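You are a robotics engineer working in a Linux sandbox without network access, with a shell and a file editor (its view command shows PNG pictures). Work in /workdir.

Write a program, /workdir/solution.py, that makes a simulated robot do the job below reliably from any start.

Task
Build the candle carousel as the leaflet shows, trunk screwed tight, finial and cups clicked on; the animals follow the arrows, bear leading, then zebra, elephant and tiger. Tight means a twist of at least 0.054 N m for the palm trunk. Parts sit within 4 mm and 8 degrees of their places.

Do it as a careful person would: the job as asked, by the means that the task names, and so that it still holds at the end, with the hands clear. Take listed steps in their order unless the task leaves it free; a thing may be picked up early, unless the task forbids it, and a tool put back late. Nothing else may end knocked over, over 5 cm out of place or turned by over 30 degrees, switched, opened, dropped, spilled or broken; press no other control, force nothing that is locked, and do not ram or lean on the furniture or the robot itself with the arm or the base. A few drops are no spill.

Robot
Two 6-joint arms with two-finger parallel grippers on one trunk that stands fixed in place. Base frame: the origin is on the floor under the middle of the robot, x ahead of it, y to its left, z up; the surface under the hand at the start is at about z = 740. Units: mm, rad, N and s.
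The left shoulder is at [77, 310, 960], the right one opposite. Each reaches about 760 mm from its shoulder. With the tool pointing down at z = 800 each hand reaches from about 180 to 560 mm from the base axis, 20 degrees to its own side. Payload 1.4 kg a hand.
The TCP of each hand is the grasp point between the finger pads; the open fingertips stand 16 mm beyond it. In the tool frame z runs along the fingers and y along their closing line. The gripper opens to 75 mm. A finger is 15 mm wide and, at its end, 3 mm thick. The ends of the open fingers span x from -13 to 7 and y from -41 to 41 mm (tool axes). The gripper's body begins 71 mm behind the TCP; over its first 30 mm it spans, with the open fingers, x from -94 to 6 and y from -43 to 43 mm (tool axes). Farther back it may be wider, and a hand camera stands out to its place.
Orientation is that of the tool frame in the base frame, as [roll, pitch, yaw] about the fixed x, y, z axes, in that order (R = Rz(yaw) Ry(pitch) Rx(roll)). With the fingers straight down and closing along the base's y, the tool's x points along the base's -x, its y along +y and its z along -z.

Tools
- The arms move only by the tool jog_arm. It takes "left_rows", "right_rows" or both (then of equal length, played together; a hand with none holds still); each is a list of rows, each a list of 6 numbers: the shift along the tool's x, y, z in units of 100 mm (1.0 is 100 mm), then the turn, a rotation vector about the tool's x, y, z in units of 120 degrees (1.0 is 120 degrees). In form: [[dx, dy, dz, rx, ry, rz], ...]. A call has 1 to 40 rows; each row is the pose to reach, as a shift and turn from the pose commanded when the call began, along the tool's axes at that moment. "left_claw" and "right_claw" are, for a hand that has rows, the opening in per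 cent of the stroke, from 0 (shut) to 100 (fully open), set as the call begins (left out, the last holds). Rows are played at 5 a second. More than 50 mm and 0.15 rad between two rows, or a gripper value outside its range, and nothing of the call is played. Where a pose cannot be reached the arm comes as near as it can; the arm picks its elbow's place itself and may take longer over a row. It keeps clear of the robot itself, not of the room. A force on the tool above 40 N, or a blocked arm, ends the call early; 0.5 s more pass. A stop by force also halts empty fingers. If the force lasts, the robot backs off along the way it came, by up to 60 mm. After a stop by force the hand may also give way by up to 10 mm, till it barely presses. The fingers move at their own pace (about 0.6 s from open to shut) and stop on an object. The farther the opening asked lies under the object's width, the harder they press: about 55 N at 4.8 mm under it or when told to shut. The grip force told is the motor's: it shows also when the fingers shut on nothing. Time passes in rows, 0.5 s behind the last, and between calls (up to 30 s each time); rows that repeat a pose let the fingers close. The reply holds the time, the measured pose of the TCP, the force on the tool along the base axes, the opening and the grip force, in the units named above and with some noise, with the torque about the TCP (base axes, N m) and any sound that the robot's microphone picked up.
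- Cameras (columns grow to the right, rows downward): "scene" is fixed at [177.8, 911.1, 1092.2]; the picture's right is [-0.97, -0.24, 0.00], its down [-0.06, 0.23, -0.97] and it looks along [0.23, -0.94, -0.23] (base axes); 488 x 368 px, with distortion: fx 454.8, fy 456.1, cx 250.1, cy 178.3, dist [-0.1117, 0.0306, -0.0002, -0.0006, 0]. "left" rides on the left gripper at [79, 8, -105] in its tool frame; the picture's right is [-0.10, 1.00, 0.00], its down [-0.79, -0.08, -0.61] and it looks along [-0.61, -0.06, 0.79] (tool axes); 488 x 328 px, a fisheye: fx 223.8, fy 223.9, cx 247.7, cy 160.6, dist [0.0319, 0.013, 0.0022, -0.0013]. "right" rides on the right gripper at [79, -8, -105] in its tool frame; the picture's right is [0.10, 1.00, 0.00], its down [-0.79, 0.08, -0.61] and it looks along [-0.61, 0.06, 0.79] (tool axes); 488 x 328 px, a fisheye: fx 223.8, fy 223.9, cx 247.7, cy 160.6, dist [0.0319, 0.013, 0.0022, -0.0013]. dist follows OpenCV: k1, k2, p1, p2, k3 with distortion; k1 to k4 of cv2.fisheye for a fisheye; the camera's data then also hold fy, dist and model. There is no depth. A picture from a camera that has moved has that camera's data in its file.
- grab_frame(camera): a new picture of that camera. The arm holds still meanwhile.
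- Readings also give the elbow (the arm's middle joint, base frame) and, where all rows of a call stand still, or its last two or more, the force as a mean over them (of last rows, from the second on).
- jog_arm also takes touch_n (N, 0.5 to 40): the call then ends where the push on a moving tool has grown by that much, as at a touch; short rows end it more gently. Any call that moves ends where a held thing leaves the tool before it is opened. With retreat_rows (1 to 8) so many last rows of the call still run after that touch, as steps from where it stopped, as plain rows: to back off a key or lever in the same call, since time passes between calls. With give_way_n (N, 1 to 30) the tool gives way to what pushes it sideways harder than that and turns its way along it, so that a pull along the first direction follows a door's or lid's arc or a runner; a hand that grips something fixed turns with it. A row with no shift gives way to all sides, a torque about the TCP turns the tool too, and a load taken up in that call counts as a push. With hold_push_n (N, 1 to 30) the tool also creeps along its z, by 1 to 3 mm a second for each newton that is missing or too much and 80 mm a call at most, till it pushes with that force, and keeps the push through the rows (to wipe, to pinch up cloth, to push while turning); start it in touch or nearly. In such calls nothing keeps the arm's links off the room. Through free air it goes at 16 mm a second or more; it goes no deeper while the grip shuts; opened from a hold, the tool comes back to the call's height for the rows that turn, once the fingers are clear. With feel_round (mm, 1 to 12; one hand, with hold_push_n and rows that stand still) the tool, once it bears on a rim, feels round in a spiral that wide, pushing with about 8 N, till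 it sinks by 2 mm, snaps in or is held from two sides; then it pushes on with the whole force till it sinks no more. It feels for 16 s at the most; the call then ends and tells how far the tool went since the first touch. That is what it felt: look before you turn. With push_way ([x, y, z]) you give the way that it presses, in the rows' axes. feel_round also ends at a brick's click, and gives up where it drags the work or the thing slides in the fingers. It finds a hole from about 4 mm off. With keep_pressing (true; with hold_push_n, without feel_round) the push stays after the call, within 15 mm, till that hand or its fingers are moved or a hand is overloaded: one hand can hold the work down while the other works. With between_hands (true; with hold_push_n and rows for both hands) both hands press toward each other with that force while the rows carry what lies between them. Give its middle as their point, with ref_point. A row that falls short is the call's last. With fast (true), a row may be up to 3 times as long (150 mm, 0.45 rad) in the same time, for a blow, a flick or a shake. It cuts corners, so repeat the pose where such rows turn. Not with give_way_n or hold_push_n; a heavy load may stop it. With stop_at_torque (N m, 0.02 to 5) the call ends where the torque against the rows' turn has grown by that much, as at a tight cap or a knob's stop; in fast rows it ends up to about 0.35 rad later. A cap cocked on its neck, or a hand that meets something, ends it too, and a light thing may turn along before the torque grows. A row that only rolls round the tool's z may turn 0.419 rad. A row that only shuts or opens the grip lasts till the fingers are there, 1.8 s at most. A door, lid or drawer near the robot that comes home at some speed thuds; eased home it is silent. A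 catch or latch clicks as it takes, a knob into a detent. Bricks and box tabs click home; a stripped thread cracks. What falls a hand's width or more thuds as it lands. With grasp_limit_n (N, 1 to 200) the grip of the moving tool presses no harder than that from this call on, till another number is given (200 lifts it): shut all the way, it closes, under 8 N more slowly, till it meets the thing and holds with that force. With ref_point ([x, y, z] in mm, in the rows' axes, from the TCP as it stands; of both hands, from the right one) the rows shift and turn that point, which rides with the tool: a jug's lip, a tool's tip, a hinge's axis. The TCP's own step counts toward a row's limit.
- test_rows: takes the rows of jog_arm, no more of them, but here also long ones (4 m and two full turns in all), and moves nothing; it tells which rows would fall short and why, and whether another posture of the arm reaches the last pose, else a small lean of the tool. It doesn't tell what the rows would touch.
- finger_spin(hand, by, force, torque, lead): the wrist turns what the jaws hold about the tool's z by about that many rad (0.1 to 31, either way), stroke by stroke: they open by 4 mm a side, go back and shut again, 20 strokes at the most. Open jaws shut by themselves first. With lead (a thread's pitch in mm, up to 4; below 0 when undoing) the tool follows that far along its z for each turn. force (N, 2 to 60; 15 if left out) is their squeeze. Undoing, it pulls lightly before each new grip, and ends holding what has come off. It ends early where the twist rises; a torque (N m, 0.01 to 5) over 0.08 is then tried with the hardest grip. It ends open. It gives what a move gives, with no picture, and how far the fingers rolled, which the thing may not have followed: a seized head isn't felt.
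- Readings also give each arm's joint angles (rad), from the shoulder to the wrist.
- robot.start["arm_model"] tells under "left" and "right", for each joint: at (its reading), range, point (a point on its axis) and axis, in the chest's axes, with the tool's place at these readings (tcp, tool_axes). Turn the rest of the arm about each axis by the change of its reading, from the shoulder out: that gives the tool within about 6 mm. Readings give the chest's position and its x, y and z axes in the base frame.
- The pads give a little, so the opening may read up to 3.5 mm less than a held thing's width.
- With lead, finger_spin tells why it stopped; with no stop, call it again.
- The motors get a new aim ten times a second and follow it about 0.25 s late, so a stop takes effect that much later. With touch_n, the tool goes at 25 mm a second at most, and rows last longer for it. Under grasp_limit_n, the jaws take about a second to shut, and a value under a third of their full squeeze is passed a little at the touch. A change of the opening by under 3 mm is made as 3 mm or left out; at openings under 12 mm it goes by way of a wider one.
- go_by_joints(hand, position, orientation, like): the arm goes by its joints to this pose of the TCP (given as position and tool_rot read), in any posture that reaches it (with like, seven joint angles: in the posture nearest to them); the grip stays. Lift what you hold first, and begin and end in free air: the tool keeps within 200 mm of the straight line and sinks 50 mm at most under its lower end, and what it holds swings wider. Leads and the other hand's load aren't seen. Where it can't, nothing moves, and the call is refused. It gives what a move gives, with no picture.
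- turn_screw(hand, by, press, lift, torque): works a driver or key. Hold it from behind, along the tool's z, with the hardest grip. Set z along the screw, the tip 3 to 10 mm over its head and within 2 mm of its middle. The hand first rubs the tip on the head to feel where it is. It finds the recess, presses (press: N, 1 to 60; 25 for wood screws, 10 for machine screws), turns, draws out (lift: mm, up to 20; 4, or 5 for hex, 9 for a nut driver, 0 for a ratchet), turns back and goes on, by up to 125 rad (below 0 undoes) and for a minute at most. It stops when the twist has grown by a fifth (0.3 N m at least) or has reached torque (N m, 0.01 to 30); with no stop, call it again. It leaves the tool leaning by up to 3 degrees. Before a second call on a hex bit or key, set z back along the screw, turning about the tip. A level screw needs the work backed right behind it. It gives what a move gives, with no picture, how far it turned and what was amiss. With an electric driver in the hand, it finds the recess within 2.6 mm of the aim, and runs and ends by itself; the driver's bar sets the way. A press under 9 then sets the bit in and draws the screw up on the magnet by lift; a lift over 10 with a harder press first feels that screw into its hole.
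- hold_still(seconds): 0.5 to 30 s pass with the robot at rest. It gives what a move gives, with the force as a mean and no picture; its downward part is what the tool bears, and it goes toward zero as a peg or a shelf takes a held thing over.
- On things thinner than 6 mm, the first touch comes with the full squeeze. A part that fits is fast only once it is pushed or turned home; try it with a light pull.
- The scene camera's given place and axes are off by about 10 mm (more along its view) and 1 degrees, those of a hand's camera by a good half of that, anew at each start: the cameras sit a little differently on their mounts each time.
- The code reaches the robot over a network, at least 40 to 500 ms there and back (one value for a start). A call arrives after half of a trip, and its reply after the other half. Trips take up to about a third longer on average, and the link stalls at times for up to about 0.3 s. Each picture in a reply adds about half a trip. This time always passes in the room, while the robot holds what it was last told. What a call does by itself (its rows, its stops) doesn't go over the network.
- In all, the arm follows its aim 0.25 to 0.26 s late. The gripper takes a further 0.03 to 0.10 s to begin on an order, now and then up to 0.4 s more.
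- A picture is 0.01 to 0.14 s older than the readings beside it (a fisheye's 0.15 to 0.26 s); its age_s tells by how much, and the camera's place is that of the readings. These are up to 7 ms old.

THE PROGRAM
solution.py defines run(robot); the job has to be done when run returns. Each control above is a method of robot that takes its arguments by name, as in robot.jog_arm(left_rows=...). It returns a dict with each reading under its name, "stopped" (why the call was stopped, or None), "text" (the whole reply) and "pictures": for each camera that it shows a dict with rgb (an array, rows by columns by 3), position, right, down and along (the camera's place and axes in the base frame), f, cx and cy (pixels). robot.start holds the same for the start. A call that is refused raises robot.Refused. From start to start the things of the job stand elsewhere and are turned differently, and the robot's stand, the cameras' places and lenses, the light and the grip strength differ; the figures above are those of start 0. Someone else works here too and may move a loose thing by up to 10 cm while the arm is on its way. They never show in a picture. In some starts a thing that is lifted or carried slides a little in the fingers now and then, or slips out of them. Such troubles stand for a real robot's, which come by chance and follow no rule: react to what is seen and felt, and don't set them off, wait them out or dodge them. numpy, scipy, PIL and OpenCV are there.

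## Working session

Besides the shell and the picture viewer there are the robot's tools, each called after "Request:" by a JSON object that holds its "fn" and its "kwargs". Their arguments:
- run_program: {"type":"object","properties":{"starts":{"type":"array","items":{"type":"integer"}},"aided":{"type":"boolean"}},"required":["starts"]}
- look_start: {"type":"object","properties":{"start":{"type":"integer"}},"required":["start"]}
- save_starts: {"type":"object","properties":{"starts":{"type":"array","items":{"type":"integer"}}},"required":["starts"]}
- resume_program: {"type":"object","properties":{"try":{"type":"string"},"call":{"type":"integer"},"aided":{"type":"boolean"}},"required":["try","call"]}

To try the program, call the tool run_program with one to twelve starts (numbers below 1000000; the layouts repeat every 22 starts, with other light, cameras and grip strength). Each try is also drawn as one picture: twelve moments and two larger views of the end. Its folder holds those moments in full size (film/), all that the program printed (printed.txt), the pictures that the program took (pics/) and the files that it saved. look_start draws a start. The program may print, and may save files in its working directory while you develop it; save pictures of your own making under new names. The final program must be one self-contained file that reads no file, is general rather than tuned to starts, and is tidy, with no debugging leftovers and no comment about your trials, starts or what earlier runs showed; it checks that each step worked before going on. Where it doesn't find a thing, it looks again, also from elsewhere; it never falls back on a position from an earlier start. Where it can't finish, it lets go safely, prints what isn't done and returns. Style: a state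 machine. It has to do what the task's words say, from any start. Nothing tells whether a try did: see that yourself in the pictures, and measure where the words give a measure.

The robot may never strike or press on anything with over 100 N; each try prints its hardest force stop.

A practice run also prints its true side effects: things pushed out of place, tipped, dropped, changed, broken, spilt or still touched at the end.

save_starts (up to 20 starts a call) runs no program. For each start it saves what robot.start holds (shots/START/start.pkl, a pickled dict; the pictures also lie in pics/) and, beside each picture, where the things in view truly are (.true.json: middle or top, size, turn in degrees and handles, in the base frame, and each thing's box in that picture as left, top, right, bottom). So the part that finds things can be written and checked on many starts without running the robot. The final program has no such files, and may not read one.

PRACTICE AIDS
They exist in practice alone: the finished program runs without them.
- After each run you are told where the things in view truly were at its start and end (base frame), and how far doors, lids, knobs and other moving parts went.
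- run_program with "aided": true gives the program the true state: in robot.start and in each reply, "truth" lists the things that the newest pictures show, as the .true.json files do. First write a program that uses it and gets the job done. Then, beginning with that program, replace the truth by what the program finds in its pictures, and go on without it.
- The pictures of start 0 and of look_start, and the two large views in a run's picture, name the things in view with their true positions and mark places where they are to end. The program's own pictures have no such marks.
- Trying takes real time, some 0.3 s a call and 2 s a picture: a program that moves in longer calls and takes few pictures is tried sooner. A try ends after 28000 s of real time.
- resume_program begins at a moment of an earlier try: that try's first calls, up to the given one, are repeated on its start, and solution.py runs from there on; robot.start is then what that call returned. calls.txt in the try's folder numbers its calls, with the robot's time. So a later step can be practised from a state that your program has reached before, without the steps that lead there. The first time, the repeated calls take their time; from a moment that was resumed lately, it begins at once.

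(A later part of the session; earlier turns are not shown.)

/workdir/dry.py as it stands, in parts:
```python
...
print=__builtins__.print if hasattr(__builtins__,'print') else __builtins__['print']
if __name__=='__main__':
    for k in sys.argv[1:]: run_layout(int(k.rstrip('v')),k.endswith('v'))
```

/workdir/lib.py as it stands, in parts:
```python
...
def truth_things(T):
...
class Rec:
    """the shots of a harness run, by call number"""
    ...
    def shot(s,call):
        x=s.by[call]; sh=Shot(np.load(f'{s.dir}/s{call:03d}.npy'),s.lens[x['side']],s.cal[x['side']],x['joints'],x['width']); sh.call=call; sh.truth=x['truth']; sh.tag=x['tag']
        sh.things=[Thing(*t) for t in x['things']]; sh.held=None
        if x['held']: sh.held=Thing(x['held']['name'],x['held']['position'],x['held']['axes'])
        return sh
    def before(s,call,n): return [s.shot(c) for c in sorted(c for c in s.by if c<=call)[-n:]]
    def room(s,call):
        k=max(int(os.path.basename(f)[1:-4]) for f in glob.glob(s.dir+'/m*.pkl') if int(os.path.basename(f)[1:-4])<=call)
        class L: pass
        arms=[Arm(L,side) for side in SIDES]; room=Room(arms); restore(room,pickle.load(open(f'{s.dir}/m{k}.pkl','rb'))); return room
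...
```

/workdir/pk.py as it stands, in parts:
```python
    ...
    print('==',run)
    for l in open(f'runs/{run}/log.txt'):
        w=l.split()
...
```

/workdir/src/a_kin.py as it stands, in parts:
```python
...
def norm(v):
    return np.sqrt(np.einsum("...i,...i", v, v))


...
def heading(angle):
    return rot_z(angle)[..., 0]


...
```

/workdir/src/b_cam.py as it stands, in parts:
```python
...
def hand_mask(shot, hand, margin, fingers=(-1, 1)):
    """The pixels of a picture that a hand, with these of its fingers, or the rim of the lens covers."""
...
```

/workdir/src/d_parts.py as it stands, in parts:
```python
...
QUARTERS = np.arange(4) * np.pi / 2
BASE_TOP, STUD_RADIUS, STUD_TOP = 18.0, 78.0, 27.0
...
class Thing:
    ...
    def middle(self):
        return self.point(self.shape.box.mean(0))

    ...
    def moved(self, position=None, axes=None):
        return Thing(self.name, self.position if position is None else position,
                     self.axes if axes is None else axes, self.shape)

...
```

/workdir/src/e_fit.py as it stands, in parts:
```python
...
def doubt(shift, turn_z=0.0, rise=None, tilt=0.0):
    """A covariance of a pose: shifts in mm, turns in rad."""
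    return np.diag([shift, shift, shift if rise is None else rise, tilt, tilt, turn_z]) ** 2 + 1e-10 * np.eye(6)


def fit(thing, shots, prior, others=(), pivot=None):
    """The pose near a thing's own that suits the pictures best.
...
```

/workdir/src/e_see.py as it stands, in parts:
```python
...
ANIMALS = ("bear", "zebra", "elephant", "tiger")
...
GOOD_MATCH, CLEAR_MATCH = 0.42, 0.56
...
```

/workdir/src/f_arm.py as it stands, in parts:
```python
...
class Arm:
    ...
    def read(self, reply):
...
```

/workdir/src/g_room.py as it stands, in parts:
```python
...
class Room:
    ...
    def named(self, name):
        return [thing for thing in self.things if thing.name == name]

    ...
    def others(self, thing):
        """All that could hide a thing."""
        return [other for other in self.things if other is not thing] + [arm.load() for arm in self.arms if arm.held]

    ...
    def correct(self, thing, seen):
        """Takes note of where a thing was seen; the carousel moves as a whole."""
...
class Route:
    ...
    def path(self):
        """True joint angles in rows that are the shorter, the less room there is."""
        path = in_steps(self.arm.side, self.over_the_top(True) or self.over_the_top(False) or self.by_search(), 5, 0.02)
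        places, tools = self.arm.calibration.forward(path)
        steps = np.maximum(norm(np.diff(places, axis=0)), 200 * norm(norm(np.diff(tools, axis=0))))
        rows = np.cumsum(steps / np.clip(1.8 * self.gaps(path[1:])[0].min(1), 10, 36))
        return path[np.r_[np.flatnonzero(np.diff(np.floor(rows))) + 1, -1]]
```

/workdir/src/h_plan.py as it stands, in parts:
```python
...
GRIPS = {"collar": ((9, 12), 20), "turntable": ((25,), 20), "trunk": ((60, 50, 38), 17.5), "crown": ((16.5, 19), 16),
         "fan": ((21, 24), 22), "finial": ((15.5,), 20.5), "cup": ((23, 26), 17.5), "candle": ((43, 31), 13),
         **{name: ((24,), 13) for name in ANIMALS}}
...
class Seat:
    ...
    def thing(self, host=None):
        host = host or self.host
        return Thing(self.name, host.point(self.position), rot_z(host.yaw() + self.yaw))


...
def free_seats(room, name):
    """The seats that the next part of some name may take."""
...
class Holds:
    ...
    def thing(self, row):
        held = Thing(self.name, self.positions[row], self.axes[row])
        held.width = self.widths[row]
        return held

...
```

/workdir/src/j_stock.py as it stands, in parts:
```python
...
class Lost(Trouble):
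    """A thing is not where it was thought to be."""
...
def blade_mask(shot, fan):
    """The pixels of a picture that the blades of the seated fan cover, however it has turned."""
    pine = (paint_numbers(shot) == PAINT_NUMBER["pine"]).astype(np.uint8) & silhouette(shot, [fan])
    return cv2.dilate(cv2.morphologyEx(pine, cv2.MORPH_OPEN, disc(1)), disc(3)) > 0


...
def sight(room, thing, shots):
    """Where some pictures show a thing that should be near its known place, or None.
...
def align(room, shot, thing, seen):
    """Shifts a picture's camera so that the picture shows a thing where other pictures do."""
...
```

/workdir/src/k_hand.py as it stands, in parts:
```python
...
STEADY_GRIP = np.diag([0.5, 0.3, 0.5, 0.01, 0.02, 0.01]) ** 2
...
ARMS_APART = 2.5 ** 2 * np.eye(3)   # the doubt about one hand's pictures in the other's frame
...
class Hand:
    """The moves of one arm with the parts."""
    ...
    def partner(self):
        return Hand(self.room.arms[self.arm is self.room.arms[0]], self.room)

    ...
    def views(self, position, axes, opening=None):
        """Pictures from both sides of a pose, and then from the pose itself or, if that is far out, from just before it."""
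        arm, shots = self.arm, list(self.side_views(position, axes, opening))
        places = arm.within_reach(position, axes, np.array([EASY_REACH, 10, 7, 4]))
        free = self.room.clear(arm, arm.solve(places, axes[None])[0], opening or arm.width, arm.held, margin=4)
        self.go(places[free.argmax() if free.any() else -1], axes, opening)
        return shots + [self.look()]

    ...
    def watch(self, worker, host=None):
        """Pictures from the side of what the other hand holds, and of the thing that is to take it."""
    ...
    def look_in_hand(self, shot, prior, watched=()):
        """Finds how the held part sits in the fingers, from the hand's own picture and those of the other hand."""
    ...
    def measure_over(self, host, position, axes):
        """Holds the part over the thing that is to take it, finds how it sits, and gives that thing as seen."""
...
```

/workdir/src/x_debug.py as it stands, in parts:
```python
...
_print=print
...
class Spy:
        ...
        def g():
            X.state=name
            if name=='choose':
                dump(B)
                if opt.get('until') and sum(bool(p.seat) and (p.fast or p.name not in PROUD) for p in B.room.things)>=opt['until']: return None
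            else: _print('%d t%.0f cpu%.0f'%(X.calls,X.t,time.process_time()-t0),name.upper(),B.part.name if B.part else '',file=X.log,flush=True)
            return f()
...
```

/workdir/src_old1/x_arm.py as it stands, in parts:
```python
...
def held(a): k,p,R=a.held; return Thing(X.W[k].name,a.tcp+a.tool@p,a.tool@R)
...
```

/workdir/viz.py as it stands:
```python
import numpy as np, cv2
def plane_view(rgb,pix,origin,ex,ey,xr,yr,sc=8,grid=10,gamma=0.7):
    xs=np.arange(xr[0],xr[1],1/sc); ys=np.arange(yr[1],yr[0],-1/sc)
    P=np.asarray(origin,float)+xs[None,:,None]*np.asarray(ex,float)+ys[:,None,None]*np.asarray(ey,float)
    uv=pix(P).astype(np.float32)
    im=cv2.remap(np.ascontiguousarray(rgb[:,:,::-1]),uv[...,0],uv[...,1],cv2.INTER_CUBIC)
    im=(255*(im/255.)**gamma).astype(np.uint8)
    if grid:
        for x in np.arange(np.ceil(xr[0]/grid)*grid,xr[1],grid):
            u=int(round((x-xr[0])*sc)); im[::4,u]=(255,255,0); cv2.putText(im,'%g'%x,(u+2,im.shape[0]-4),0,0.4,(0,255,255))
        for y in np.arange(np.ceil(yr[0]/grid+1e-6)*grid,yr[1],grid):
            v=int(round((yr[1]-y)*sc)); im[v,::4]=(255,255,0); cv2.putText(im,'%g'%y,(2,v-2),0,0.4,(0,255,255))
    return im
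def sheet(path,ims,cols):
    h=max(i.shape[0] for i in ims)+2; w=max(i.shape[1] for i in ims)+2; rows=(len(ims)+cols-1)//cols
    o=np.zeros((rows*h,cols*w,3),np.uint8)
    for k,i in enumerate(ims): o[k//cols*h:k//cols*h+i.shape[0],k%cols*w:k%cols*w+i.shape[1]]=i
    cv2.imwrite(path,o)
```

```bash
cd /workdir; grep -v "sight rack" runs/055_start108/log.txt | awk '{n=($1=="!!")?$2:$1} n+0>=1352 && n+0<=1456' | cut -c1-220; cat see.py
```

```text
  1353 sight cup [ 444.3 -197.1  758.5] moved [-0.4 -0.4  0.5] [ 0. -0. -0.] 0.67 220.19
  1353 on seat candle [ 0.  -0.1 -0.4] [-0.  -0.1  0. ] 0.80 evidence 147.83
1353 t2022 cpu130 PLAN candle
  1353 plan candle [579.2  66.4 747.9] 4.06 start 0.85 left 0/65 [39.   0.  25.2] -> [ 567.  -100.6  772. ]
1355 t2026 cpu130 PICK candle
  1362 sight candle [579.5  67.1 747.5] moved [ 0.3  0.7 -0.3] [-0.  0. -0.] 0.98 169.25
  1368 gripped candle [ 0.5 -2.8  1.9] 11.20 [ 0.1 -0.1  0.5] |T [581.0, 64.0, 779.0] 1 [579.5  67.1 778.5] -20/65
  1370 in hand 11.20 [0.2 1.4 0.4] [-0.4 -0.5  1. ] 0.94 views 0 total [0.2 1.4 0.4] -0.47
1370 t2043 cpu131 INSERT candle
  1383 watched from 355.47 [-0.1 -0.9 -0.3] elev 15.59
  1383 watched from 221.51 [-0.7 -0.1  0.7] elev 17.82
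  1383 sight cup [ 567.  -100.8  758.4] moved [ 0.1 -0.1  0.4] [-0. -0. -0.] 0.69 398.19
  1383 aligned right [ 0.9  1.2 -0.6] 0.48 38.68
  1383 aligned right [-0.2 -3.3  2.1] 0.76 66.46
  1383 in hand 11.20 [ 1.5  0.5 -3.2] [ 0.1  0.3 -0.1] 0.94 views 2 total [ 1.7  1.9 -2.8] -0.20
  1389 peck candle -86/67 [ 0.6 -0.9 -0. ] [-1.5 -0.4  0.7] to [ 1.1 -2.1 -1.5] [-1.7  1.   1.6] |T [570.0, -107.0, 819.0] 2 [ 567.8 -101.1  817.9] MISS
  1391 press candle to [ 1.  -1.2 -0.9] [-0.8  0.  -0.3] MISS2
  1404 watched from 357.44 [-0.2 -0.9 -0.3] elev 15.61
  1404 watched from 221.59 [-0.6 -0.1  0.8] elev 17.47
  1404 sight cup [ 567.3 -101.1  758.1] moved [ 0.3 -0.3  0.1] [-0. -0. -0.] 0.62 316.41
  1404 aligned right [ 0.9  1.3 -0.2] 0.46 38.94
  1404 aligned right [ 0.3 -3.8  1.3] 0.70 68.06
  1404 in hand 11.20 [ 0.1  0.3 -0.6] [ 0.2  0.5 -0. ] 0.95 views 2 total [ 1.8  2.2 -3.4] 0.35
  1410 peck candle -86/67 [ 0.6 -0.9 -0. ] [-0.8 -0.1  0.4] to [ 0.8 -1.4 -1.7] [-0.6  0.6  2.2] |T [570.0, -107.0, 819.0] 3 [ 567.8 -100.7  817.4] MISS
  1412 press candle to [-0.1 -1.1 -1. ] [1.2 0.2 1.8] MISS2
  1425 watched from 359.06 [-0.1 -0.9 -0.3] elev 15.60
  1425 watched from 219.97 [-0.6 -0.1  0.8] elev 15.95
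  1425 sight cup [ 567.5 -101.2  757.8] moved [ 0.1 -0.1 -0.2] [-0. -0.  0.] 0.67 327.08
  1425 aligned right [-0.1  2.7 -4.1] 0.46 40.63
  1425 aligned right [-0.5 -4.5  1.1] 0.73 67.03
  1425 in hand 11.20 [ 1.1  0.2 -0.9] [0.1 0.6 0. ] 0.92 views 2 total [ 2.9  2.4 -4.3] 1.00
  1431 peck candle -86/68 [ 0.6 -0.9 -0. ] [-0.1 -0.2  3. ] to [ 3.8  0.6 -2.2] [-4.8  2.3  1.1] |T [573.0, -107.0, 819.0] 4 [572.  -98.8 816.6] MISS
  1433 press candle to [ 3.8  0.1 -2. ] [-1.2  0.6  0.4] MISS2
  1446 watched from 356.83 [-0.2 -0.9 -0.3] elev 15.52
  1446 watched from 219.43 [-0.6 -0.1  0.8] elev 16.99
  1446 sight cup [ 567.2 -101.6  757.9] moved [-0.3 -0.4 -0.1] [ 0. -0.  0.] 0.68 346.85
  1446 aligned right [ 0.7 -0.6  0.4] 0.56 36.10
  1446 aligned right [-0.1 -4.3  0.6] 0.67 68.00
  1446 in hand 11.20 [-1.6 -0.   2.2] [ 0.1 -1.1  0. ] 0.93 views 2 total [ 1.3  2.4 -2.1] -0.11
  1452 peck candle -86/67 [ 0.6 -0.9 -0. ] [ 0.6 -0.4  3.7] to [ 2.  -1.2 -1. ] [-2.   1.   2.3] |T [569.0, -105.0, 819.0] 3 [ 567.9 -100.1  817.9] MISS
  1454 press candle to [ 1.9 -0.7 -0.1] [ 0.7 -0.8  1.1] MISS2
# see.py run name call n [call n ...] : close-ups round the believed thing, with full pictures
from lib import *
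R=Rec(sys.argv[1]); name=sys.argv[2]; ims=[]
for a in sys.argv[3:]:
    c,n=(a.split(':')+['3'])[:2]
    for s in R.before(int(c),int(n)):
        if name=='full': ims.append(label(s.rgb[...,::-1],s.call)); continue
        T=[t for t in s.things if t.name==name]+([s.held] if s.held is not None and s.held.name==name else []); T.sort(key=lambda t:norm(t.position-s.tcp))
        if T: ims.append(label(overlay(s,T[:1],half=max(35,norm(np.ptp(T[0].shape.box,axis=0))*0.7),px=300),s.call))
sheet('v/a.png',ims,3 if name=='full' else 6 if len(ims)>9 else 3)
```

```bash
cd /workdir; python3 see.py 055_start101 cup 1079:5 1095:5 1114:5; cat src/g_room.py | sed -n 1,300p
```

```text
# ---------------------------------------------------------- room for the arms

AMPLE = 20.0   # gaps wider than this all count the same, mm
WIDE_OPEN = 75.0


def row_of_balls(start, end, count, radius):
    return np.c_[np.linspace(start, end, count), np.full(count, radius)]


def finger_balls():
    """Small balls over the finger on the tool's +y side, when it is shut."""
    balls = []
    for z in (14.5, 10, 5, -1, -8, -16, -25, -35, -45, -54):
        back, thick = (np.interp(-z, -FINGER[:, 0], FINGER[:, k]) for k in (1, 2))
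        count = int(np.ceil((FINGER_FRONT - back) / (8 - min(z, 0) / 4))) + 1
        balls.append(row_of_balls([back + 1.5, thick - 1.5, z], [FINGER_FRONT - 1.5, thick - 1.5, z], count, 1.5))
        if z < -5:
            balls.append(row_of_balls([back + 1.5, 1.5, z], [FINGER_FRONT - 1.5, 1.5, z], 2, 1.5))
    return np.vstack(balls)


FINGER_BALLS = finger_balls()
PALM_BALLS = np.vstack([row_of_balls([-82, y, -72], [-6, y, -72], 5, 14) for y in (-32, -11, 11, 32)]
                       + [row_of_balls([-44, 0, -100], [-44, 0, -190], 5, 31), [-82, 0, -98, 20],
                          row_of_balls([-5, 0, -123], [62, 0, -123], 7, 8)])
CAMERA_BALLS = np.array([[0, -4, -9, 15.5], [2, 0, -20, 17], [0, 4, -9, 15.5]])
HULL_BALLS = np.vstack([row_of_balls([tip, 35 * way, 12], [root, 57 * way, -58], 6, 0)
                        for tip, root in ((-8, -72), (3, 3)) for way in (-1, 1)]
                       + [row_of_balls([-87, -57, -55], [-87, 57, -55], 6, 0), row_of_balls([-104, -34, -80], [-104, 34, -80], 4, 0),
                          row_of_balls([81, -10, -123], [81, 10, -123], 2, 17)])


def hand_balls(side, width):
    """Balls (x, y, z, radius) that fill a hand, in the tool's axes; the camera's come last."""
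    finger = FINGER_BALLS + [0, width / 2, 0, 0]
    return np.vstack([finger, finger * [1, -1, 1, 1], PALM_BALLS, CAMERA_BALLS + np.r_[MOUNT[side][0], 0]])


def link_balls(side, joints):
    """Centres and radii of balls that fill the wrist motor, the forearm and the upper arm."""
    origins, joint_axes, _, _ = chain(side, joints)
    shoulder, elbow, hinge, wrist = np.moveaxis(origins[:, 1:5], 1, 0)
    centres = [wrist + 48 * joint_axes[:, 4], *np.linspace(hinge, elbow, 7), *np.linspace(elbow, shoulder, 6)[1:-1]]
    return np.stack(centres, 1), np.r_[38.0, [46] * 11]


BODY = [Thing("body", [65, 0, 450], shape=Shape(block(200, 880, 410, plain=True), block(150, 880, 430, plain=True)))] + [
    Thing("shoulder", SHOULDER[side] - [0, 0, 110], shape=Shape(rod(66, 160, plain=True))) for side in SIDES]
PARK, PARK_AXES = {"right": np.array([280.0, -320, 1000]), "left": np.array([280.0, 380, 1000])}, tool_axes(0.0, 0.26)
IDLE_HAND = {side: Thing("hand", PARK[other] + PARK_AXES @ [5, 0, 16], PARK_AXES @ DOWN, Shape(block(200, 125, 260, plain=True)))
             for side, other in zip(SIDES, SIDES[::-1])}
HANDY_RANGE, FAR_RANGE = 460.0, 495.0   # of the base from the right shoulder; beyond the second its far studs are out of reach


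def range_of(position):
    return norm((position - SHOULDER["right"])[..., :2])


def hull_gap(arm, motor_joints, obstacles):
    """How far a hand stays from the rest of the robot, as the robot itself reckons: wide open, and where the motors read."""
    tcp, tool = forward(arm.side, motor_joints)
    points = (tcp[:, None] + HULL_BALLS[:, :3] @ tool.mT).reshape(-1, 3)
    limit = np.tile(HULL_BALLS[:, 3] + AMPLE + arm.caution, len(tcp))
    distance = np.min([thing.distance(points, limit) for thing in obstacles], 0)
    return (distance.reshape(len(tcp), len(HULL_BALLS)) - HULL_BALLS[:, 3]).min(1) - arm.caution


def wind_up(arm, joints, push):
    """How poor postures are for pushing down: the motors' aim must lead far, and yet be a pose that the robot takes."""
    joints = arm.calibration.motor_joints(joints)
    aims = joints + arm.give(joints, push)
    links, radii = link_balls(arm.side, aims)
    link_gaps = BODY[0].distance(links.reshape(-1, 3), 80).reshape(links.shape[:2]) - radii
    allowed = (link_gaps[:, :8] > 8).all(1) & (hull_gap(arm, aims, BODY) > 12) & (travel_left(aims) > 0.05)
    return np.where(allowed, (norm(forward(arm.side, aims)[0] - forward(arm.side, joints)[0]) / 160) ** 2, np.inf)


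class Bulk:
    """The room that an arm takes up as it stands, amply."""

    def __init__(self, arm):
        balls = np.vstack([PALM_BALLS, HULL_BALLS])
        links, radii = link_balls(arm.side, arm.true_joints[None])
        self.centres, self.radii = np.vstack([arm.tcp + balls[:, :3] @ arm.tool.T, links[0]]), np.r_[balls[:, 3], radii] + 24

    def distance(self, points, limit):
        low, high = self.centres.min(0) - self.radii.max(), self.centres.max(0) + self.radii.max()
        near, distance = norm(points - np.clip(points, low, high)) < limit, limit.copy()
        distance[near] = np.minimum((spatial.distance.cdist(points[near], self.centres) - self.radii).min(1), limit[near])
        return distance


class Room:
    """The things on the table, and the room that they leave the arms; plans take the idle arm for parked."""

    def __init__(self, arms):
        self.arms, self.things, self.clutter, self.fetched = arms, [], None, []

    def named(self, name):
        return [thing for thing in self.things if thing.name == name]

    def carousel(self):
        return [thing for thing in self.things if thing.seat or thing.name == "base"]

    def others(self, thing):
        """All that could hide a thing."""
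        return [other for other in self.things if other is not thing] + [arm.load() for arm in self.arms if arm.held]

    def other_arm(self, arm):
        """The other arm as it stands, and what it holds."""
        other = self.arms[arm is self.arms[0]]
        return [Bulk(other), other.load()] if other.held else [Bulk(other)]

    def correct(self, thing, seen):
        """Takes note of where a thing was seen; the carousel moves as a whole."""
        if thing not in self.carousel():
            return thing.take(seen)
        base = self.named("base")[0]
        base.position = base.position + (seen.position - thing.position) * [1, 1, 0]
        if thing is base:
            base.axes = rot_z(seen.yaw())
        elif thing.name == "turntable":
            thing.seat.yaw = seen.yaw() - base.yaw()
        for part in sorted(self.things, key=lambda part: part.position[2]):
            if part.seat:
                part.take(part.seat.thing())

    def leeway(self, points, skip=()):
        """How far some points on the table lie from everything else."""
        flat = np.c_[points.reshape(-1, 3)[:, :2], np.full(points.size // 3, TABLE + 5)]
        distance = np.minimum(flat[:, 0] - self.clutter.front, 90)
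        for thing in [self.clutter] + self.things:
            if thing not in skip:
                distance = thing.distance(flat, distance.clip(0))
        return distance.reshape(points.shape[:-1])

    def free_spots(self, part):
        """Some handy places on the table where a part can rest with room about it, off the way that the base may be drawn."""
        grid = np.stack(np.meshgrid(np.arange(240, 520, 15.0), np.arange(-450, 220, 15.0), TABLE), -1).reshape(-1, 3)
        base = self.named("base")[0].position
        drawn = base - max(range_of(base) - HANDY_RANGE, 0) * unit((base - SHOULDER["right"]) * [1, 1, 0])
        leeway = np.minimum(self.leeway(grid, [part]), norm(grid - drawn) - 115) - np.ptp(part.shape.box[:, :2], axis=0).max() / 2
        cramped = np.where(leeway > 12, 5 * np.maximum(55 - leeway, 0), np.inf)
        wishes = [(340, -320), (350, -130), (350, 0), (350, 160), (480, -330)]
        return grid[sorted({(norm(grid[:, :2] - wish) + cramped).argmin() for wish in wishes})]

    def gaps(self, arm, joints, width, load=None, skip=(), more=()):
        """For rows of true joint angles: the gap of each ball, and last of the hand's hull, and the gap it needs at least."""
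        tcp, tool = arm.calibration.forward(joints)
        balls = hand_balls(arm.side, width)
        count = len(balls)
        if load is not None:
            balls = np.vstack([balls, np.c_[load.point(load.shape.skin), np.zeros(len(load.shape.skin))]])
        links, link_radii = link_balls(arm.side, joints)
        centres = np.concatenate([tcp[:, None] + balls[:, :3] @ tool.mT, links[:, :8]], 1)
        radii = np.r_[balls[:, 3], link_radii[:8]]
        points, limit = centres.reshape(-1, 3), np.tile(radii + AMPLE, len(joints))
        distance = np.minimum(points[:, 2] - TABLE, limit)
        robot = (*BODY, *(more or [IDLE_HAND[arm.side]]))
        for thing in (*robot, self.clutter, *self.things):
            if thing not in skip:
                distance = thing.distance(points, distance.clip(0))
        gaps = distance.reshape(len(joints), -1) - radii
        own_arm = (norm(centres[:, count - 2, None] - links[:, 2:]) - link_radii[2:]).min(1) - radii[count - 2]
        gaps[:, count - 2] = np.minimum(gaps[:, count - 2], own_arm)
        gaps = np.c_[gaps, hull_gap(arm, arm.calibration.motor_joints(joints), robot)]
        return gaps, np.r_[np.interp(norm(balls[:, :3]), [15, 60, 130], [1.0, 2.5, 3.5]), [3.0] * 8, 2.0]

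    def clear(self, arm, joints, width, load=None, skip=(), margin=0.0):
        gaps, least = self.gaps(arm, joints, width, load, skip, self.other_arm(arm))
        return (gaps > np.maximum(least, margin)).all(1)

    def rate(self, arm, positions, axes, width, skip=(), push=0.0, spare=1.0):
        """How awkward poses are for an arm: infinite where they are out of reach, have no room or cannot push so hard.

        Plans keep something to spare, for things turning out a little otherwise.
        """
        joints, reach = arm.calibration.inverse(positions, axes)
        travel = travel_left(joints - arm.calibration.values[:6])
        cost = np.where((reach > 2 + 2 * spare) & (travel > 0.045 + 0.035 * spare), 0.0, np.inf)
        if push:
            cost[np.isfinite(cost)] = wind_up(arm, joints[np.isfinite(cost)], push)
        usable = np.flatnonzero(np.isfinite(cost))
        for rows in np.array_split(usable, len(usable) // 400 + 1) if len(usable) else ():
            gaps, least = self.gaps(arm, joints[rows], width, skip=skip)
            tight = (np.maximum(1 - gaps / (4.5 * least), 0) ** 2).sum(1)
            strain = (3 * np.exp(-reach[rows] / 12) + 6 * np.exp(-reach[rows] / 4) + 3 * np.exp(-travel[rows] / 0.15)
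                      + 0.3 * joints[rows, 5] ** 2 + 0.8 * joints[rows, 4] ** 2)
            short = (least - gaps).max(1).clip(0)
            cost[rows] += np.where(short <= 1.3 * (1 - spare), 2 * np.sqrt(tight) + strain + 3 * short, np.inf)
        return cost

    def viewpoints(self, arm, target, count, rating):
        """Poses from which a hand's camera sees a point, from sides as different as can be.

        The rating tells how poor some places of the camera are.
        """
        yaws = bearing(target - SHOULDER[arm.side]) + np.linspace(-1.5, 1.5, 7)
        yaw, pitch, roll, aside, far = map(np.ravel, np.meshgrid(yaws, [-0.3, 0.1, 0.5, 0.9, 1.25], [-0.45, 0, 0.45],
                                                                 [-0.8, 0, 0.8], [170, 220, 280, 350]))
        axes, (mount, camera_axes) = tool_axes(yaw, pitch, roll), MOUNT[arm.side]
        sights = -np.matvec(axes @ camera_axes, unit(np.outer(aside, [1, 0, 0]) + [0, -0.35, 1]))
        cameras = target + far[:, None] * sights
        places = cameras - axes @ mount
        costs = self.rate(arm, places, axes, WIDE_OPEN) + 2 * aside ** 2 + np.maximum(TABLE + 140 - places[:, 2], 0) / 30
        rows = np.flatnonzero(np.isfinite(costs) & (places[:, 2] > TABLE + 60) & (sights[:, 2] > 0)
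                              & (arm.spare_reach(places, axes) > EASY_REACH))
        rows = rows[self.clear(arm, arm.solve(places[rows], axes[rows])[0], WIDE_OPEN, margin=16)] if len(rows) else rows
        costs, chosen = costs[rows] + rating(cameras[rows]), []
        while len(chosen) < min(count, len(rows)):
            chosen.append(rows[costs.argmin()])
            costs += 6 * np.exp(-(norm(sights[rows] - sights[chosen[-1]]) / 0.5) ** 2)
        return [(places[row], axes[row]) for row in sorted(chosen, key=lambda row: bearing(sights[row] @ rot_z(yaws[3] + np.pi)))]

    def hidden_share(self, cameras, thing, near, blockers):
        """For some places of a camera, how much of a thing's edges near a point lies behind blockers or a full hand."""
        points = thing.point(thing.shape.edges[:, 0])
        points = points[norm(points - near) < max(60, np.percentile(norm(points - near), 20))]
        points = np.random.default_rng(0).choice(points, 24)
        origins, points = np.repeat(cameras, len(points), 0), np.tile(points, (len(cameras), 1))
        seen = unhidden(origins, points, blockers)
        for arm in self.arms:
            if arm.held:
                seen &= ~screened(finger_sheets(arm), points, unit(origins - points))
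        return 1 - seen.reshape(len(cameras), 24).mean(1)


class Route:
    """A way for an arm, with what it holds, to a goal past all obstacles; the farther from its ends, the more room it keeps."""

    LEVERS = np.array([500, 500, 350, 240, 170, 100])   # mm per rad of each joint

    def __init__(self, room, arm, goal, width):
        self.arm, self.ends = arm, np.array([arm.true_joints, goal])
        self.gaps = partial(room.gaps, arm, width=width, load=arm.held, more=room.other_arm(arm))
        gaps, least = self.gaps(self.ends)
        self.floor = np.minimum(least, gaps - 0.5)
        self.places, self.tools = arm.calibration.forward(self.ends)

    def free_run(self, *corners, wary=False):
        """The postures along straight joint moves as far as there is room, and whether that is to the end.

        A wary run needs its full room as soon as it goes sideways.
        """
        path = in_steps(self.arm.side, corners, 9, 0.06)
        places, tools = self.arm.calibration.forward(path)
        offsets, twists = places[:, None] - self.places, 70 * norm(norm(tools[:, None] - self.tools))
        more = 0.14 * (norm(offsets) + twists) + wary * (norm(offsets[..., :2]) + twists)
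        need = np.minimum((self.floor + more[..., None]).min(1), 12)
        free = np.logical_and.accumulate((self.gaps(path)[0] > need).all(1))
        return path[free], free[-1]

    def over_the_top(self, wary):
        """Straight across, or up, across and down, no higher than need be."""
        near = norm(self.places[1] - self.places[0]) < 130
        for level in TABLE + np.r_[[0] * bool(near), 60:330:20]:
            rises = np.maximum(level - self.places[:, 2], 0)[:, None] * np.linspace(0, 1, 5)[:, None, None] * UP
            joints, reached = self.arm.solve(self.arm.within_reach(self.places + rises, self.tools), self.tools)
            corners = [self.ends[0], *joints[1:, 0], *joints[:0:-1, 1], self.ends[1]]
            if reached[1:][rises[1:, :, 2] > 0].all() and self.free_run(*corners, wary=wary)[1]:
                return corners
        return None

    def by_search(self):
        """Grows a tree of free moves from each end, at random, till the two meet."""
        rng, trees = np.random.default_rng(), [[[end]] for end in self.ends]

        def grow(tree, wish):
            branch = min(tree, key=lambda branch: norm((branch[-1] - wish) * self.LEVERS))
            path, arrived = self.free_run(branch[-1], wish)
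            if len(path):
                tree.append(branch + [path[-1 if arrived else len(path) * 3 // 4]])
            return arrived

        for attempt in range(1200):
            own, other = trees[attempt % 2], trees[1 - attempt % 2]
            place, tool = self.arm.calibration.forward(own[rng.integers(len(own))][-1])
            size, count = rng.choice([25, 60, 140]), len(own)
            wish, reached = self.arm.solve(place + size * (rng.normal(size=3) + 0.6 * UP), turn(rng.normal(size=3) * size / 350) @ tool)
            if reached:
                grow(own, wish)
            if len(own) > count and grow(other, own[-1][-1]):
                return self.shortened(trees[0][-1] + trees[1][-1][-2::-1])
        raise OutOfReach(f"no way for the {self.arm.side} hand")

    def shortened(self, corners):
        if len(corners) < 3:
            return corners
        skip = next((k for k in range(len(corners) - 1, 1, -1) if self.free_run(corners[0], corners[k])[1]), 1)
        return corners[:1] + self.shortened(corners[skip:])

    def path(self):
        """True joint angles in rows that are the shorter, the less room there is."""
        path = in_steps(self.arm.side, self.over_the_top(True) or self.over_the_top(False) or self.by_search(), 5, 0.02)
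        places, tools = self.arm.calibration.forward(path)
        steps = np.maximum(norm(np.diff(places, axis=0)), 200 * norm(norm(np.diff(tools, axis=0))))
        rows = np.cumsum(steps / np.clip(1.8 * self.gaps(path[1:])[0].min(1), 10, 36))
        return path[np.r_[np.flatnonzero(np.diff(np.floor(rows))) + 1, -1]]
```

View /workdir/v/a.png

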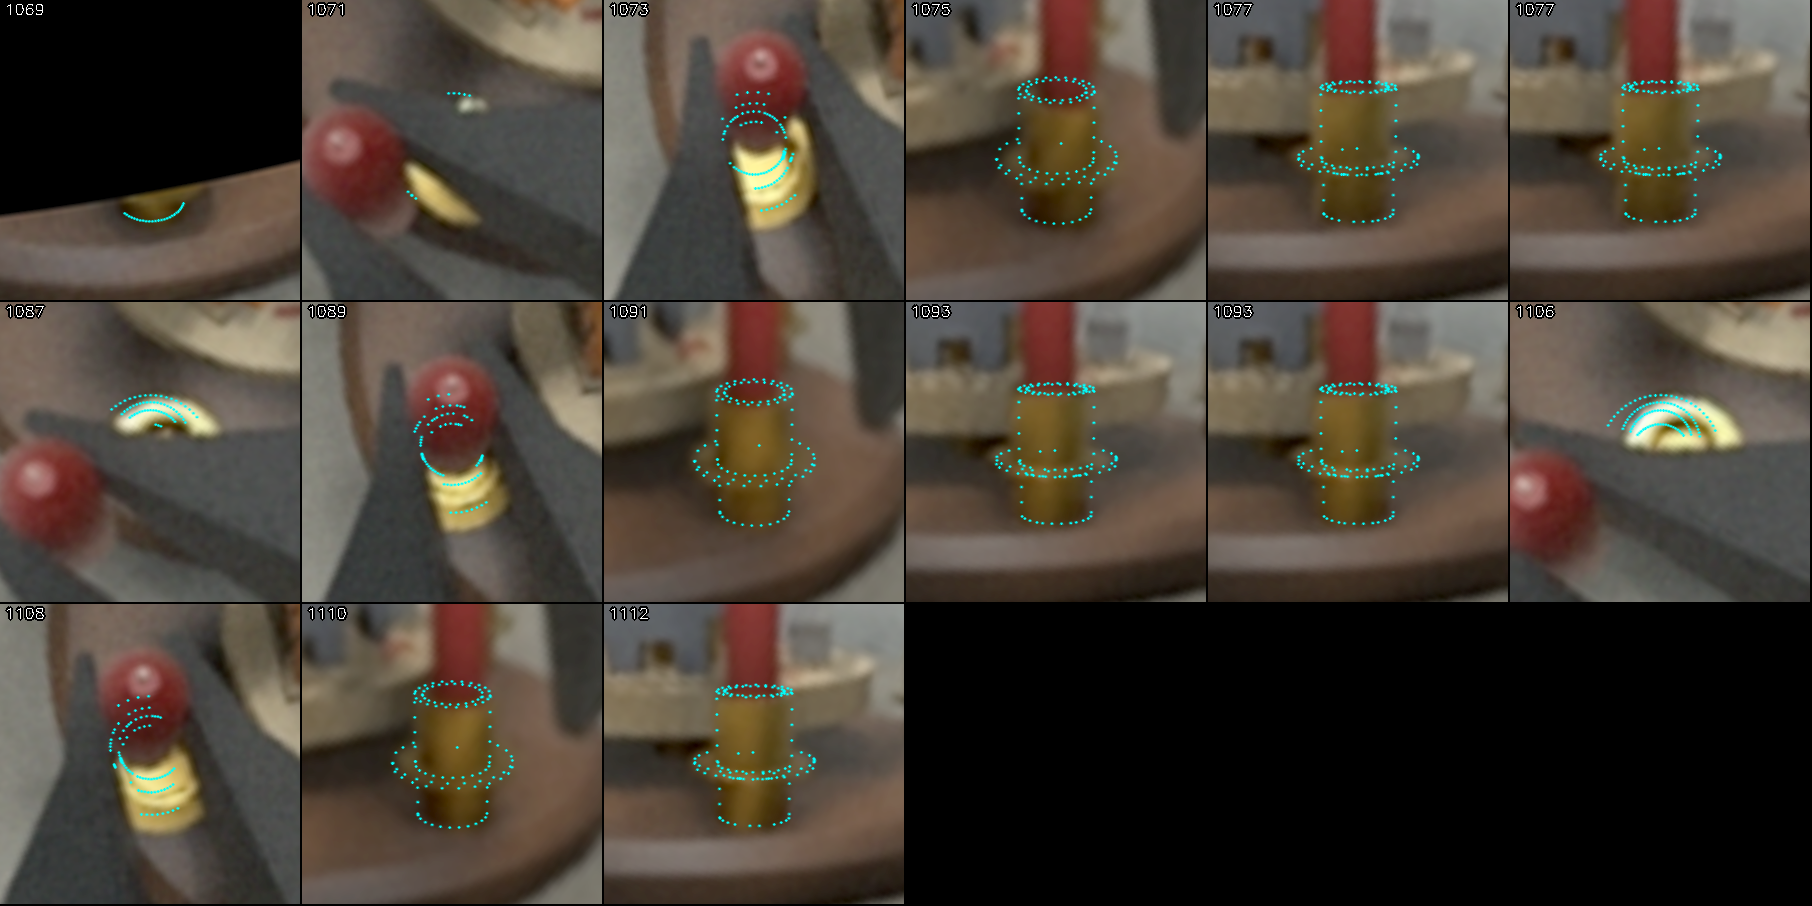

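```bash
cd /workdir; cat > rp.py <<'EOF'
# replay of measure_over on recorded shots:  rp.py batch names variant...
from lib import *
import re,types,os
def trace(*w):
    if VERB: _print('   ',*[('%.2f'%x if isinstance(x,float) else x) for x in w])
VERB=os.environ.get('V')
def episodes(run,names):
    L=open(f'runs/{run}/log.txt').read().split('\n'); out=[]; cur=None
    for l in L:
        w=l.split()
        if len(w)>3 and w[1].startswith('t') and w[2].startswith('cpu'):
            cur=None
            if w[3]=='INSERT' and w[4] in names: cur=dict(name=w[4],start=int(w[0]),meas=[],pecks=[]); out.append(cur)
        elif cur is not None and len(w)>3 and w[1]=='in' and w[2]=='hand': cur['meas'].append(int(w[0]))
        elif cur is not None and len(w)>3 and w[1] in('peck','press'): cur['pecks'].append((int(w[0]),w[-1]))
    return out
def true_of(shots,name,near):
    for s in shots[::-1]:
        T=[t for t in s.truth or [] if t['name'].split()[-1]==name and norm((np.array(t['centre'])-near)[:2])<14]
        if T: return T[0]
def replay(run,ep,measure):
    R=Rec(run); room=R.room(ep['start']); first=R.before(ep['start'],1)[0]; arm=[a for a in room.arms if a.side==first.side][0]
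    name=ep['name']; g=first.held; g=g.moved((g.position-first.tcp)@first.tool,first.tool.T@g.axes)
    loose=[t for t in room.named(name) if not t.seat]; room.things.remove(min(loose,key=lambda t:norm(t.middle()-first.tcp)))
    prev=ep['start']; res=[]
    for a in room.arms: a.held=None
    for c in ep['meas']:
        S=[R.shot(k) for k in sorted(R.by) if prev<k<=c]; prev=c
        own=[s for s in S if s.side==arm.side]; wat=[s for s in S if s.side!=arm.side]
        if not own: continue
        last=own[-1]; arm.tcp,arm.tool,arm.width=last.tcp,last.tool,last.width
        if arm.held is None:
            h=last.held; arm.held=h.moved((h.position-last.tcp)@last.tool,last.tool.T@h.axes); arm.held.gripped=g; arm.held.width=GRIPS[name][1]
        for s in S:
            for f in room.named('finial'):
                if f.fast: s.covered|=blade_mask(s,f.seat.host)
        for s in wat:
            s.covered|=hand_mask(s,arm,3,[np.sign((s.place-arm.tcp)@arm.tool[:,1])]); s.doubt=ARMS_APART
        seat=min(free_seats(room,name),key=lambda st:norm(st.thing().position-arm.load().position))
        hand=Hand(arm,room); hand.views=lambda *a:own; hand.partner=lambda:types.SimpleNamespace(watch=lambda *a,**k:wat)
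        try: host=measure(hand,seat.host)
        except Trouble as e: res.append((c,None,str(e))); continue
        load=arm.load(); T=true_of(S,name,load.middle())
        hn=seat.host.name; TH=true_of(S,hn,host.position)
        if hn=='cup':
            B=true_of(S,'base',room.named('base')[0].position)
            if B is not None:
                st=np.array(B['centre'])+STUD_RADIUS*heading(np.radians(B['yaw'])+QUARTERS+np.pi/4); p=st[norm(st-host.position).argmin()]
                TH=dict(centre=p if TH is None else (p+TH['centre'])/2)
        if T is None or TH is None: res.append((c,None,'no truth')); continue
        tt=truth_things([T])[0]; ref=tt.middle() if name in ANIMALS else np.array(T['centre'])
        err=(ref-np.array(TH['centre']))-(load.middle()-host.position)
        out=[p[1] for p in ep['pecks'] if c<p[0]<c+12]
        res.append((c,err[:2],'%s m%.2f tilt %d'%(out,host.match,T['tilt'])))
    return res
def old(hand,host): return hand.measure_over(host,None,None)
if os.path.exists('rpv.py'): exec(open('rpv.py').read())
if __name__=='__main__':
    runs=[os.path.basename(r) for r in sorted(glob.glob('runs/%s*'%sys.argv[1]))]; names=sys.argv[2].split(','); V=sys.argv[3:]; E={v:[] for v in V}; F={v:[] for v in V}
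    for run in runs:
        for ep in episodes(run,names):
            if os.environ.get('AT') and not ep['start']<=int(os.environ['AT'])<=ep['meas'][-1]: continue
            rs=[replay(run,ep,globals()[v]) for v in V]
            for i,row in enumerate(zip(*rs)):
                if any(r[1] is None or norm(r[1])>1.8 for r in row) or VERB: _print(run,ep['name'],row[0][0],' | '.join('%s %s'%(r[1],r[2] if k==0 or r[1] is None else r[2].split(']')[1]) for k,r in enumerate(row)),flush=True)
                for v,r in zip(V,row):
                    if r[1] is not None: E[v].append(norm(r[1])); F[v]+=[norm(r[1])]*(i==0)
    for v in V:
        for e in (np.array(E[v]),np.array(F[v])): _print(v,len(e),'median %.2f mean %.2f >2: %d >3: %d'%(np.median(e),e.mean(),(e>2).sum(),(e>3).sum()))
EOF
time python3 rp.py 055 candle old
```

```text
Traceback (most recent call last):
  File "/workdir/rp.py", line 65, in <module>
    if any(r[1] is None or norm(r[1])>1.8 for r in row) or VERB: _print(run,ep['name'],row[0][0],' | '.join('%s %s'%(r[1],r[2] if k==0 or r[1] is None else r[2].split(']')[1]) for k,r in enumerate(row)),flush=True)
                                                                 ^^^^^^
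NameError: name '_print' is not defined. Did you mean: 'print'?

real	0m3.485s
user	0m2.730s
sys	0m0.361s
```

```bash
cd /workdir; sed -i 's/^import re,types,os/import re,types,os,lib\n_print=lib._print/; s/^VERB=os.environ.get(.V.)/VERB=os.environ.get("V"); lib.trace=trace/' rp.py; time python3 rp.py 055 candle old
```

```text
055_start100 candle 899 [-1.18  1.69] ['IN'] m0.68 tilt 1
055_start100 candle 938 [-1.42  1.65] ['IN'] m0.72 tilt 0
055_start101 candle 1079 [ 0.72 -4.31] ['MISS', 'MISS2'] m0.69 tilt 1
055_start101 candle 1095 [ 2.07 -4.94] ['MISS', 'MISS2'] m0.75 tilt 1
055_start101 candle 1114 [ 3.86 -3.72] ['MISS', 'MISS2'] m0.68 tilt 1
055_start101 candle 1133 [ 1.56 -4.97] ['MISS', 'MISS2'] m0.68 tilt 0
055_start101 candle 1152 [ 2.3  -3.75] ['MISS', 'MISS2'] m0.68 tilt 1
055_start101 candle 1171 [ 2.45 -4.13] ['MISS', 'MISS2'] m0.68 tilt 1
055_start101 candle 1249 [ 2.29 -2.68] ['MISS', 'MISS2'] m0.67 tilt 1
055_start101 candle 1265 [ 2.78 -2.02] ['MISS', 'MISS2'] m0.70 tilt 1
055_start101 candle 1284 [ 2.91 -1.74] ['MISS', 'MISS2'] m0.72 tilt 1
055_start101 candle 1300 [ 3.53 -3.63] ['MISS', 'MISS2'] m0.71 tilt 1
055_start101 candle 1317 [ 4.46 -4.36] ['MISS', 'MISS2'] m0.74 tilt 1
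055_start101 candle 1333 [ 6.35 -4.06] ['MISS', 'MISS2'] m0.64 tilt 1
055_start101 candle 1350 [ 5.38 -4.33] ['MISS', 'MISS2'] m0.65 tilt 1
055_start101 candle 1367 [ 6.67 -6.73] ['MISS', 'MISS2'] m0.60 tilt 1
055_start101 candle 1409 [ 5.81 -9.13] ['MISS', 'MISS2'] m0.51 tilt 1
055_start101 candle 1426 [  6.05 -12.39] ['IN'] m0.43 tilt 1
055_start105 candle 1169 [-1.7  -3.37] ['IN'] m0.64 tilt 2
055_start106 candle 1059 [-1.78 -1.13] ['IN'] m0.69 tilt 0
055_start107 candle 1176 [ 0.04 -2.17] ['MISS', 'IN2'] m0.59 tilt 3
055_start108 candle 1404 [ 0.94 -1.94] ['MISS', 'MISS2'] m0.62 tilt 2
055_start108 candle 1425 [ 1.06 -3.4 ] ['MISS', 'MISS2'] m0.67 tilt 2
055_start108 candle 1469 [ 0.45 -1.89] ['MISS', 'MISS2'] m0.64 tilt 2
055_start108 candle 1490 [ 0.55 -2.58] ['MISS', 'MISS2'] m0.65 tilt 1
055_start108 candle 1535 [-0.75 -3.21] ['MISS', 'MISS2'] m0.66 tilt 2
055_start108 candle 1622 [0.94 3.27] ['MISS', 'MISS2'] m0.63 tilt 1
old 72 median 1.32 mean 2.37 >2: 26 >3: 20
old 45 median 1.09 mean 1.52 >2: 8 >3: 5
real	0m50.124s
user	0m47.182s
sys	0m2.705s
```

```bash
cd /workdir; cat > rpv.py <<'EOF'
def mk(tight,al2,both=False):
    def f(hand,host):
        room=hand.room; shots=hand.views(); watched=hand.partner().watch(); base=room.named('base')[0]
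        if host.name!='cup': return old(hand,host)
        for s in watched: s.doubt=ARMS_APART
        b=sight(room,base,shots+watched)
        if b: room.correct(base,b)
        seen=fit(host,shots+watched,doubt(tight,0,0.5),room.others(host)); trace('cup',seen.position-host.position,seen.match,seen.evidence)
        if seen.match<GOOD_MATCH: raise Lost(host)
        if both: room.correct(host,seen)
        for s in watched:
            align(room,s,base,base.moved(base.position+(seen.position-host.position)))
            if al2:
                before,s.doubt=s.doubt,np.zeros((3,3)); shown=fit(seen,[s],doubt(al2),room.others(host)); trace('al2',seen.position-shown.position,shown.match,shown.evidence)
                if shown.match>0.55: s.place=s.place+seen.position-shown.position; s.doubt=0.3*shown.covariance[:3,:3]
                else: s.doubt=before
        shots[-1].doubt=seen.covariance[:3,:3]
        hand.look_in_hand(shots[-1],STEADY_GRIP,watched)
        return seen
    return f
A=mk(1.0,0); B=mk(1.0,1.0); C=mk(0.5,1.0); D=mk(1.5,1.5)
EOF
(python3 rp.py 055 candle A B > a1.txt &  python3 rp.py 055 candle C D > a2.txt; wait); cat a1.txt a2.txt
```

```text
055_start100 candle 899 [-1.5   1.81] ['IN'] m0.73 tilt 1 | [-1.27  1.76]  m0.73 tilt 1
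055_start100 candle 938 [-0.04  0.51] ['IN'] m0.74 tilt 0 | [-1.31  1.41]  m0.74 tilt 0
055_start101 candle 1079 [-2.42 -0.36] ['MISS', 'MISS2'] m0.72 tilt 1 | [-2.38 -0.44]  m0.72 tilt 1
055_start101 candle 1249 [-1.86  0.12] ['MISS', 'MISS2'] m0.73 tilt 1 | [-1.77  0.17]  m0.73 tilt 1
055_start101 candle 1265 [-1.86  1.92] ['MISS', 'MISS2'] m0.73 tilt 1 | [-1.71  1.87]  m0.76 tilt 1
055_start101 candle 1350 [-1.73  0.8 ] ['MISS', 'MISS2'] m0.74 tilt 1 | [-1.74  0.85]  m0.74 tilt 1
055_start106 candle 953 [-0.72  1.86] ['MISS', 'IN2'] m0.70 tilt 1 | [-0.76  1.72]  m0.70 tilt 1
055_start106 candle 1059 [-1.78 -0.57] ['IN'] m0.67 tilt 0 | [-1.77 -1.  ]  m0.67 tilt 0
055_start107 candle 1110 [ 1.38 -1.35] ['IN'] m0.65 tilt 1 | [ 1.37 -1.1 ]  m0.65 tilt 1
055_start107 candle 1155 [0.09 2.04] ['MISS', 'MISS2'] m0.64 tilt 1 | [0.22 1.9 ]  m0.64 tilt 1
055_start111 candle 1179 [-0.48  2.11] ['IN'] m0.73 tilt 1 | [-0.63  1.8 ]  m0.73 tilt 1
A 72 median 0.97 mean 1.07 >2: 5 >3: 0
A 45 median 1.11 mean 1.15 >2: 4 >3: 0
B 72 median 0.97 mean 1.05 >2: 4 >3: 0
B 45 median 1.07 mean 1.13 >2: 3 >3: 0
055_start100 candle 899 [-1.25  1.85] ['IN'] m0.74 tilt 1 | [-1.39  1.71]  m0.74 tilt 1
055_start100 candle 938 [-1.34  1.44] ['IN'] m0.73 tilt 0 | [-1.27  1.7 ]  m0.73 tilt 0
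055_start101 candle 1079 [-2.19 -0.45] ['MISS', 'MISS2'] m0.73 tilt 1 | [-1.38  0.12]  m0.74 tilt 1
055_start101 candle 1095 [-1.29 -0.65] ['MISS', 'MISS2'] m0.74 tilt 1 | [-1.75 -0.75]  m0.74 tilt 1
055_start101 candle 1350 [-1.6   0.92] ['MISS', 'MISS2'] m0.74 tilt 1 | [-1.72  0.91]  m0.74 tilt 1
055_start105 candle 1127 [-0.6  -1.64] ['IN'] m0.63 tilt 2 | [-0.47 -1.75]  m0.64 tilt 2
055_start106 candle 953 [-0.88  1.65] ['MISS', 'IN2'] m0.70 tilt 1 | [-0.85  1.66]  m0.70 tilt 1
055_start106 candle 1059 [-1.72 -1.04] ['IN'] m0.67 tilt 0 | [-1.77 -0.99]  m0.67 tilt 0
055_start107 candle 1155 [0.23 1.94] ['MISS', 'MISS2'] m0.63 tilt 1 | [0.22 1.9 ]  m0.64 tilt 1
055_start111 candle 1179 [-0.6   1.64] ['IN'] m0.72 tilt 1 | [-0.7  1.7]  m0.73 tilt 1
C 72 median 1.05 mean 1.06 >2: 3 >3: 0
C 45 median 1.07 mean 1.13 >2: 3 >3: 0
D 72 median 1.00 mean 1.02 >2: 3 >3: 0
D 45 median 1.09 mean 1.10 >2: 3 >3: 0
```

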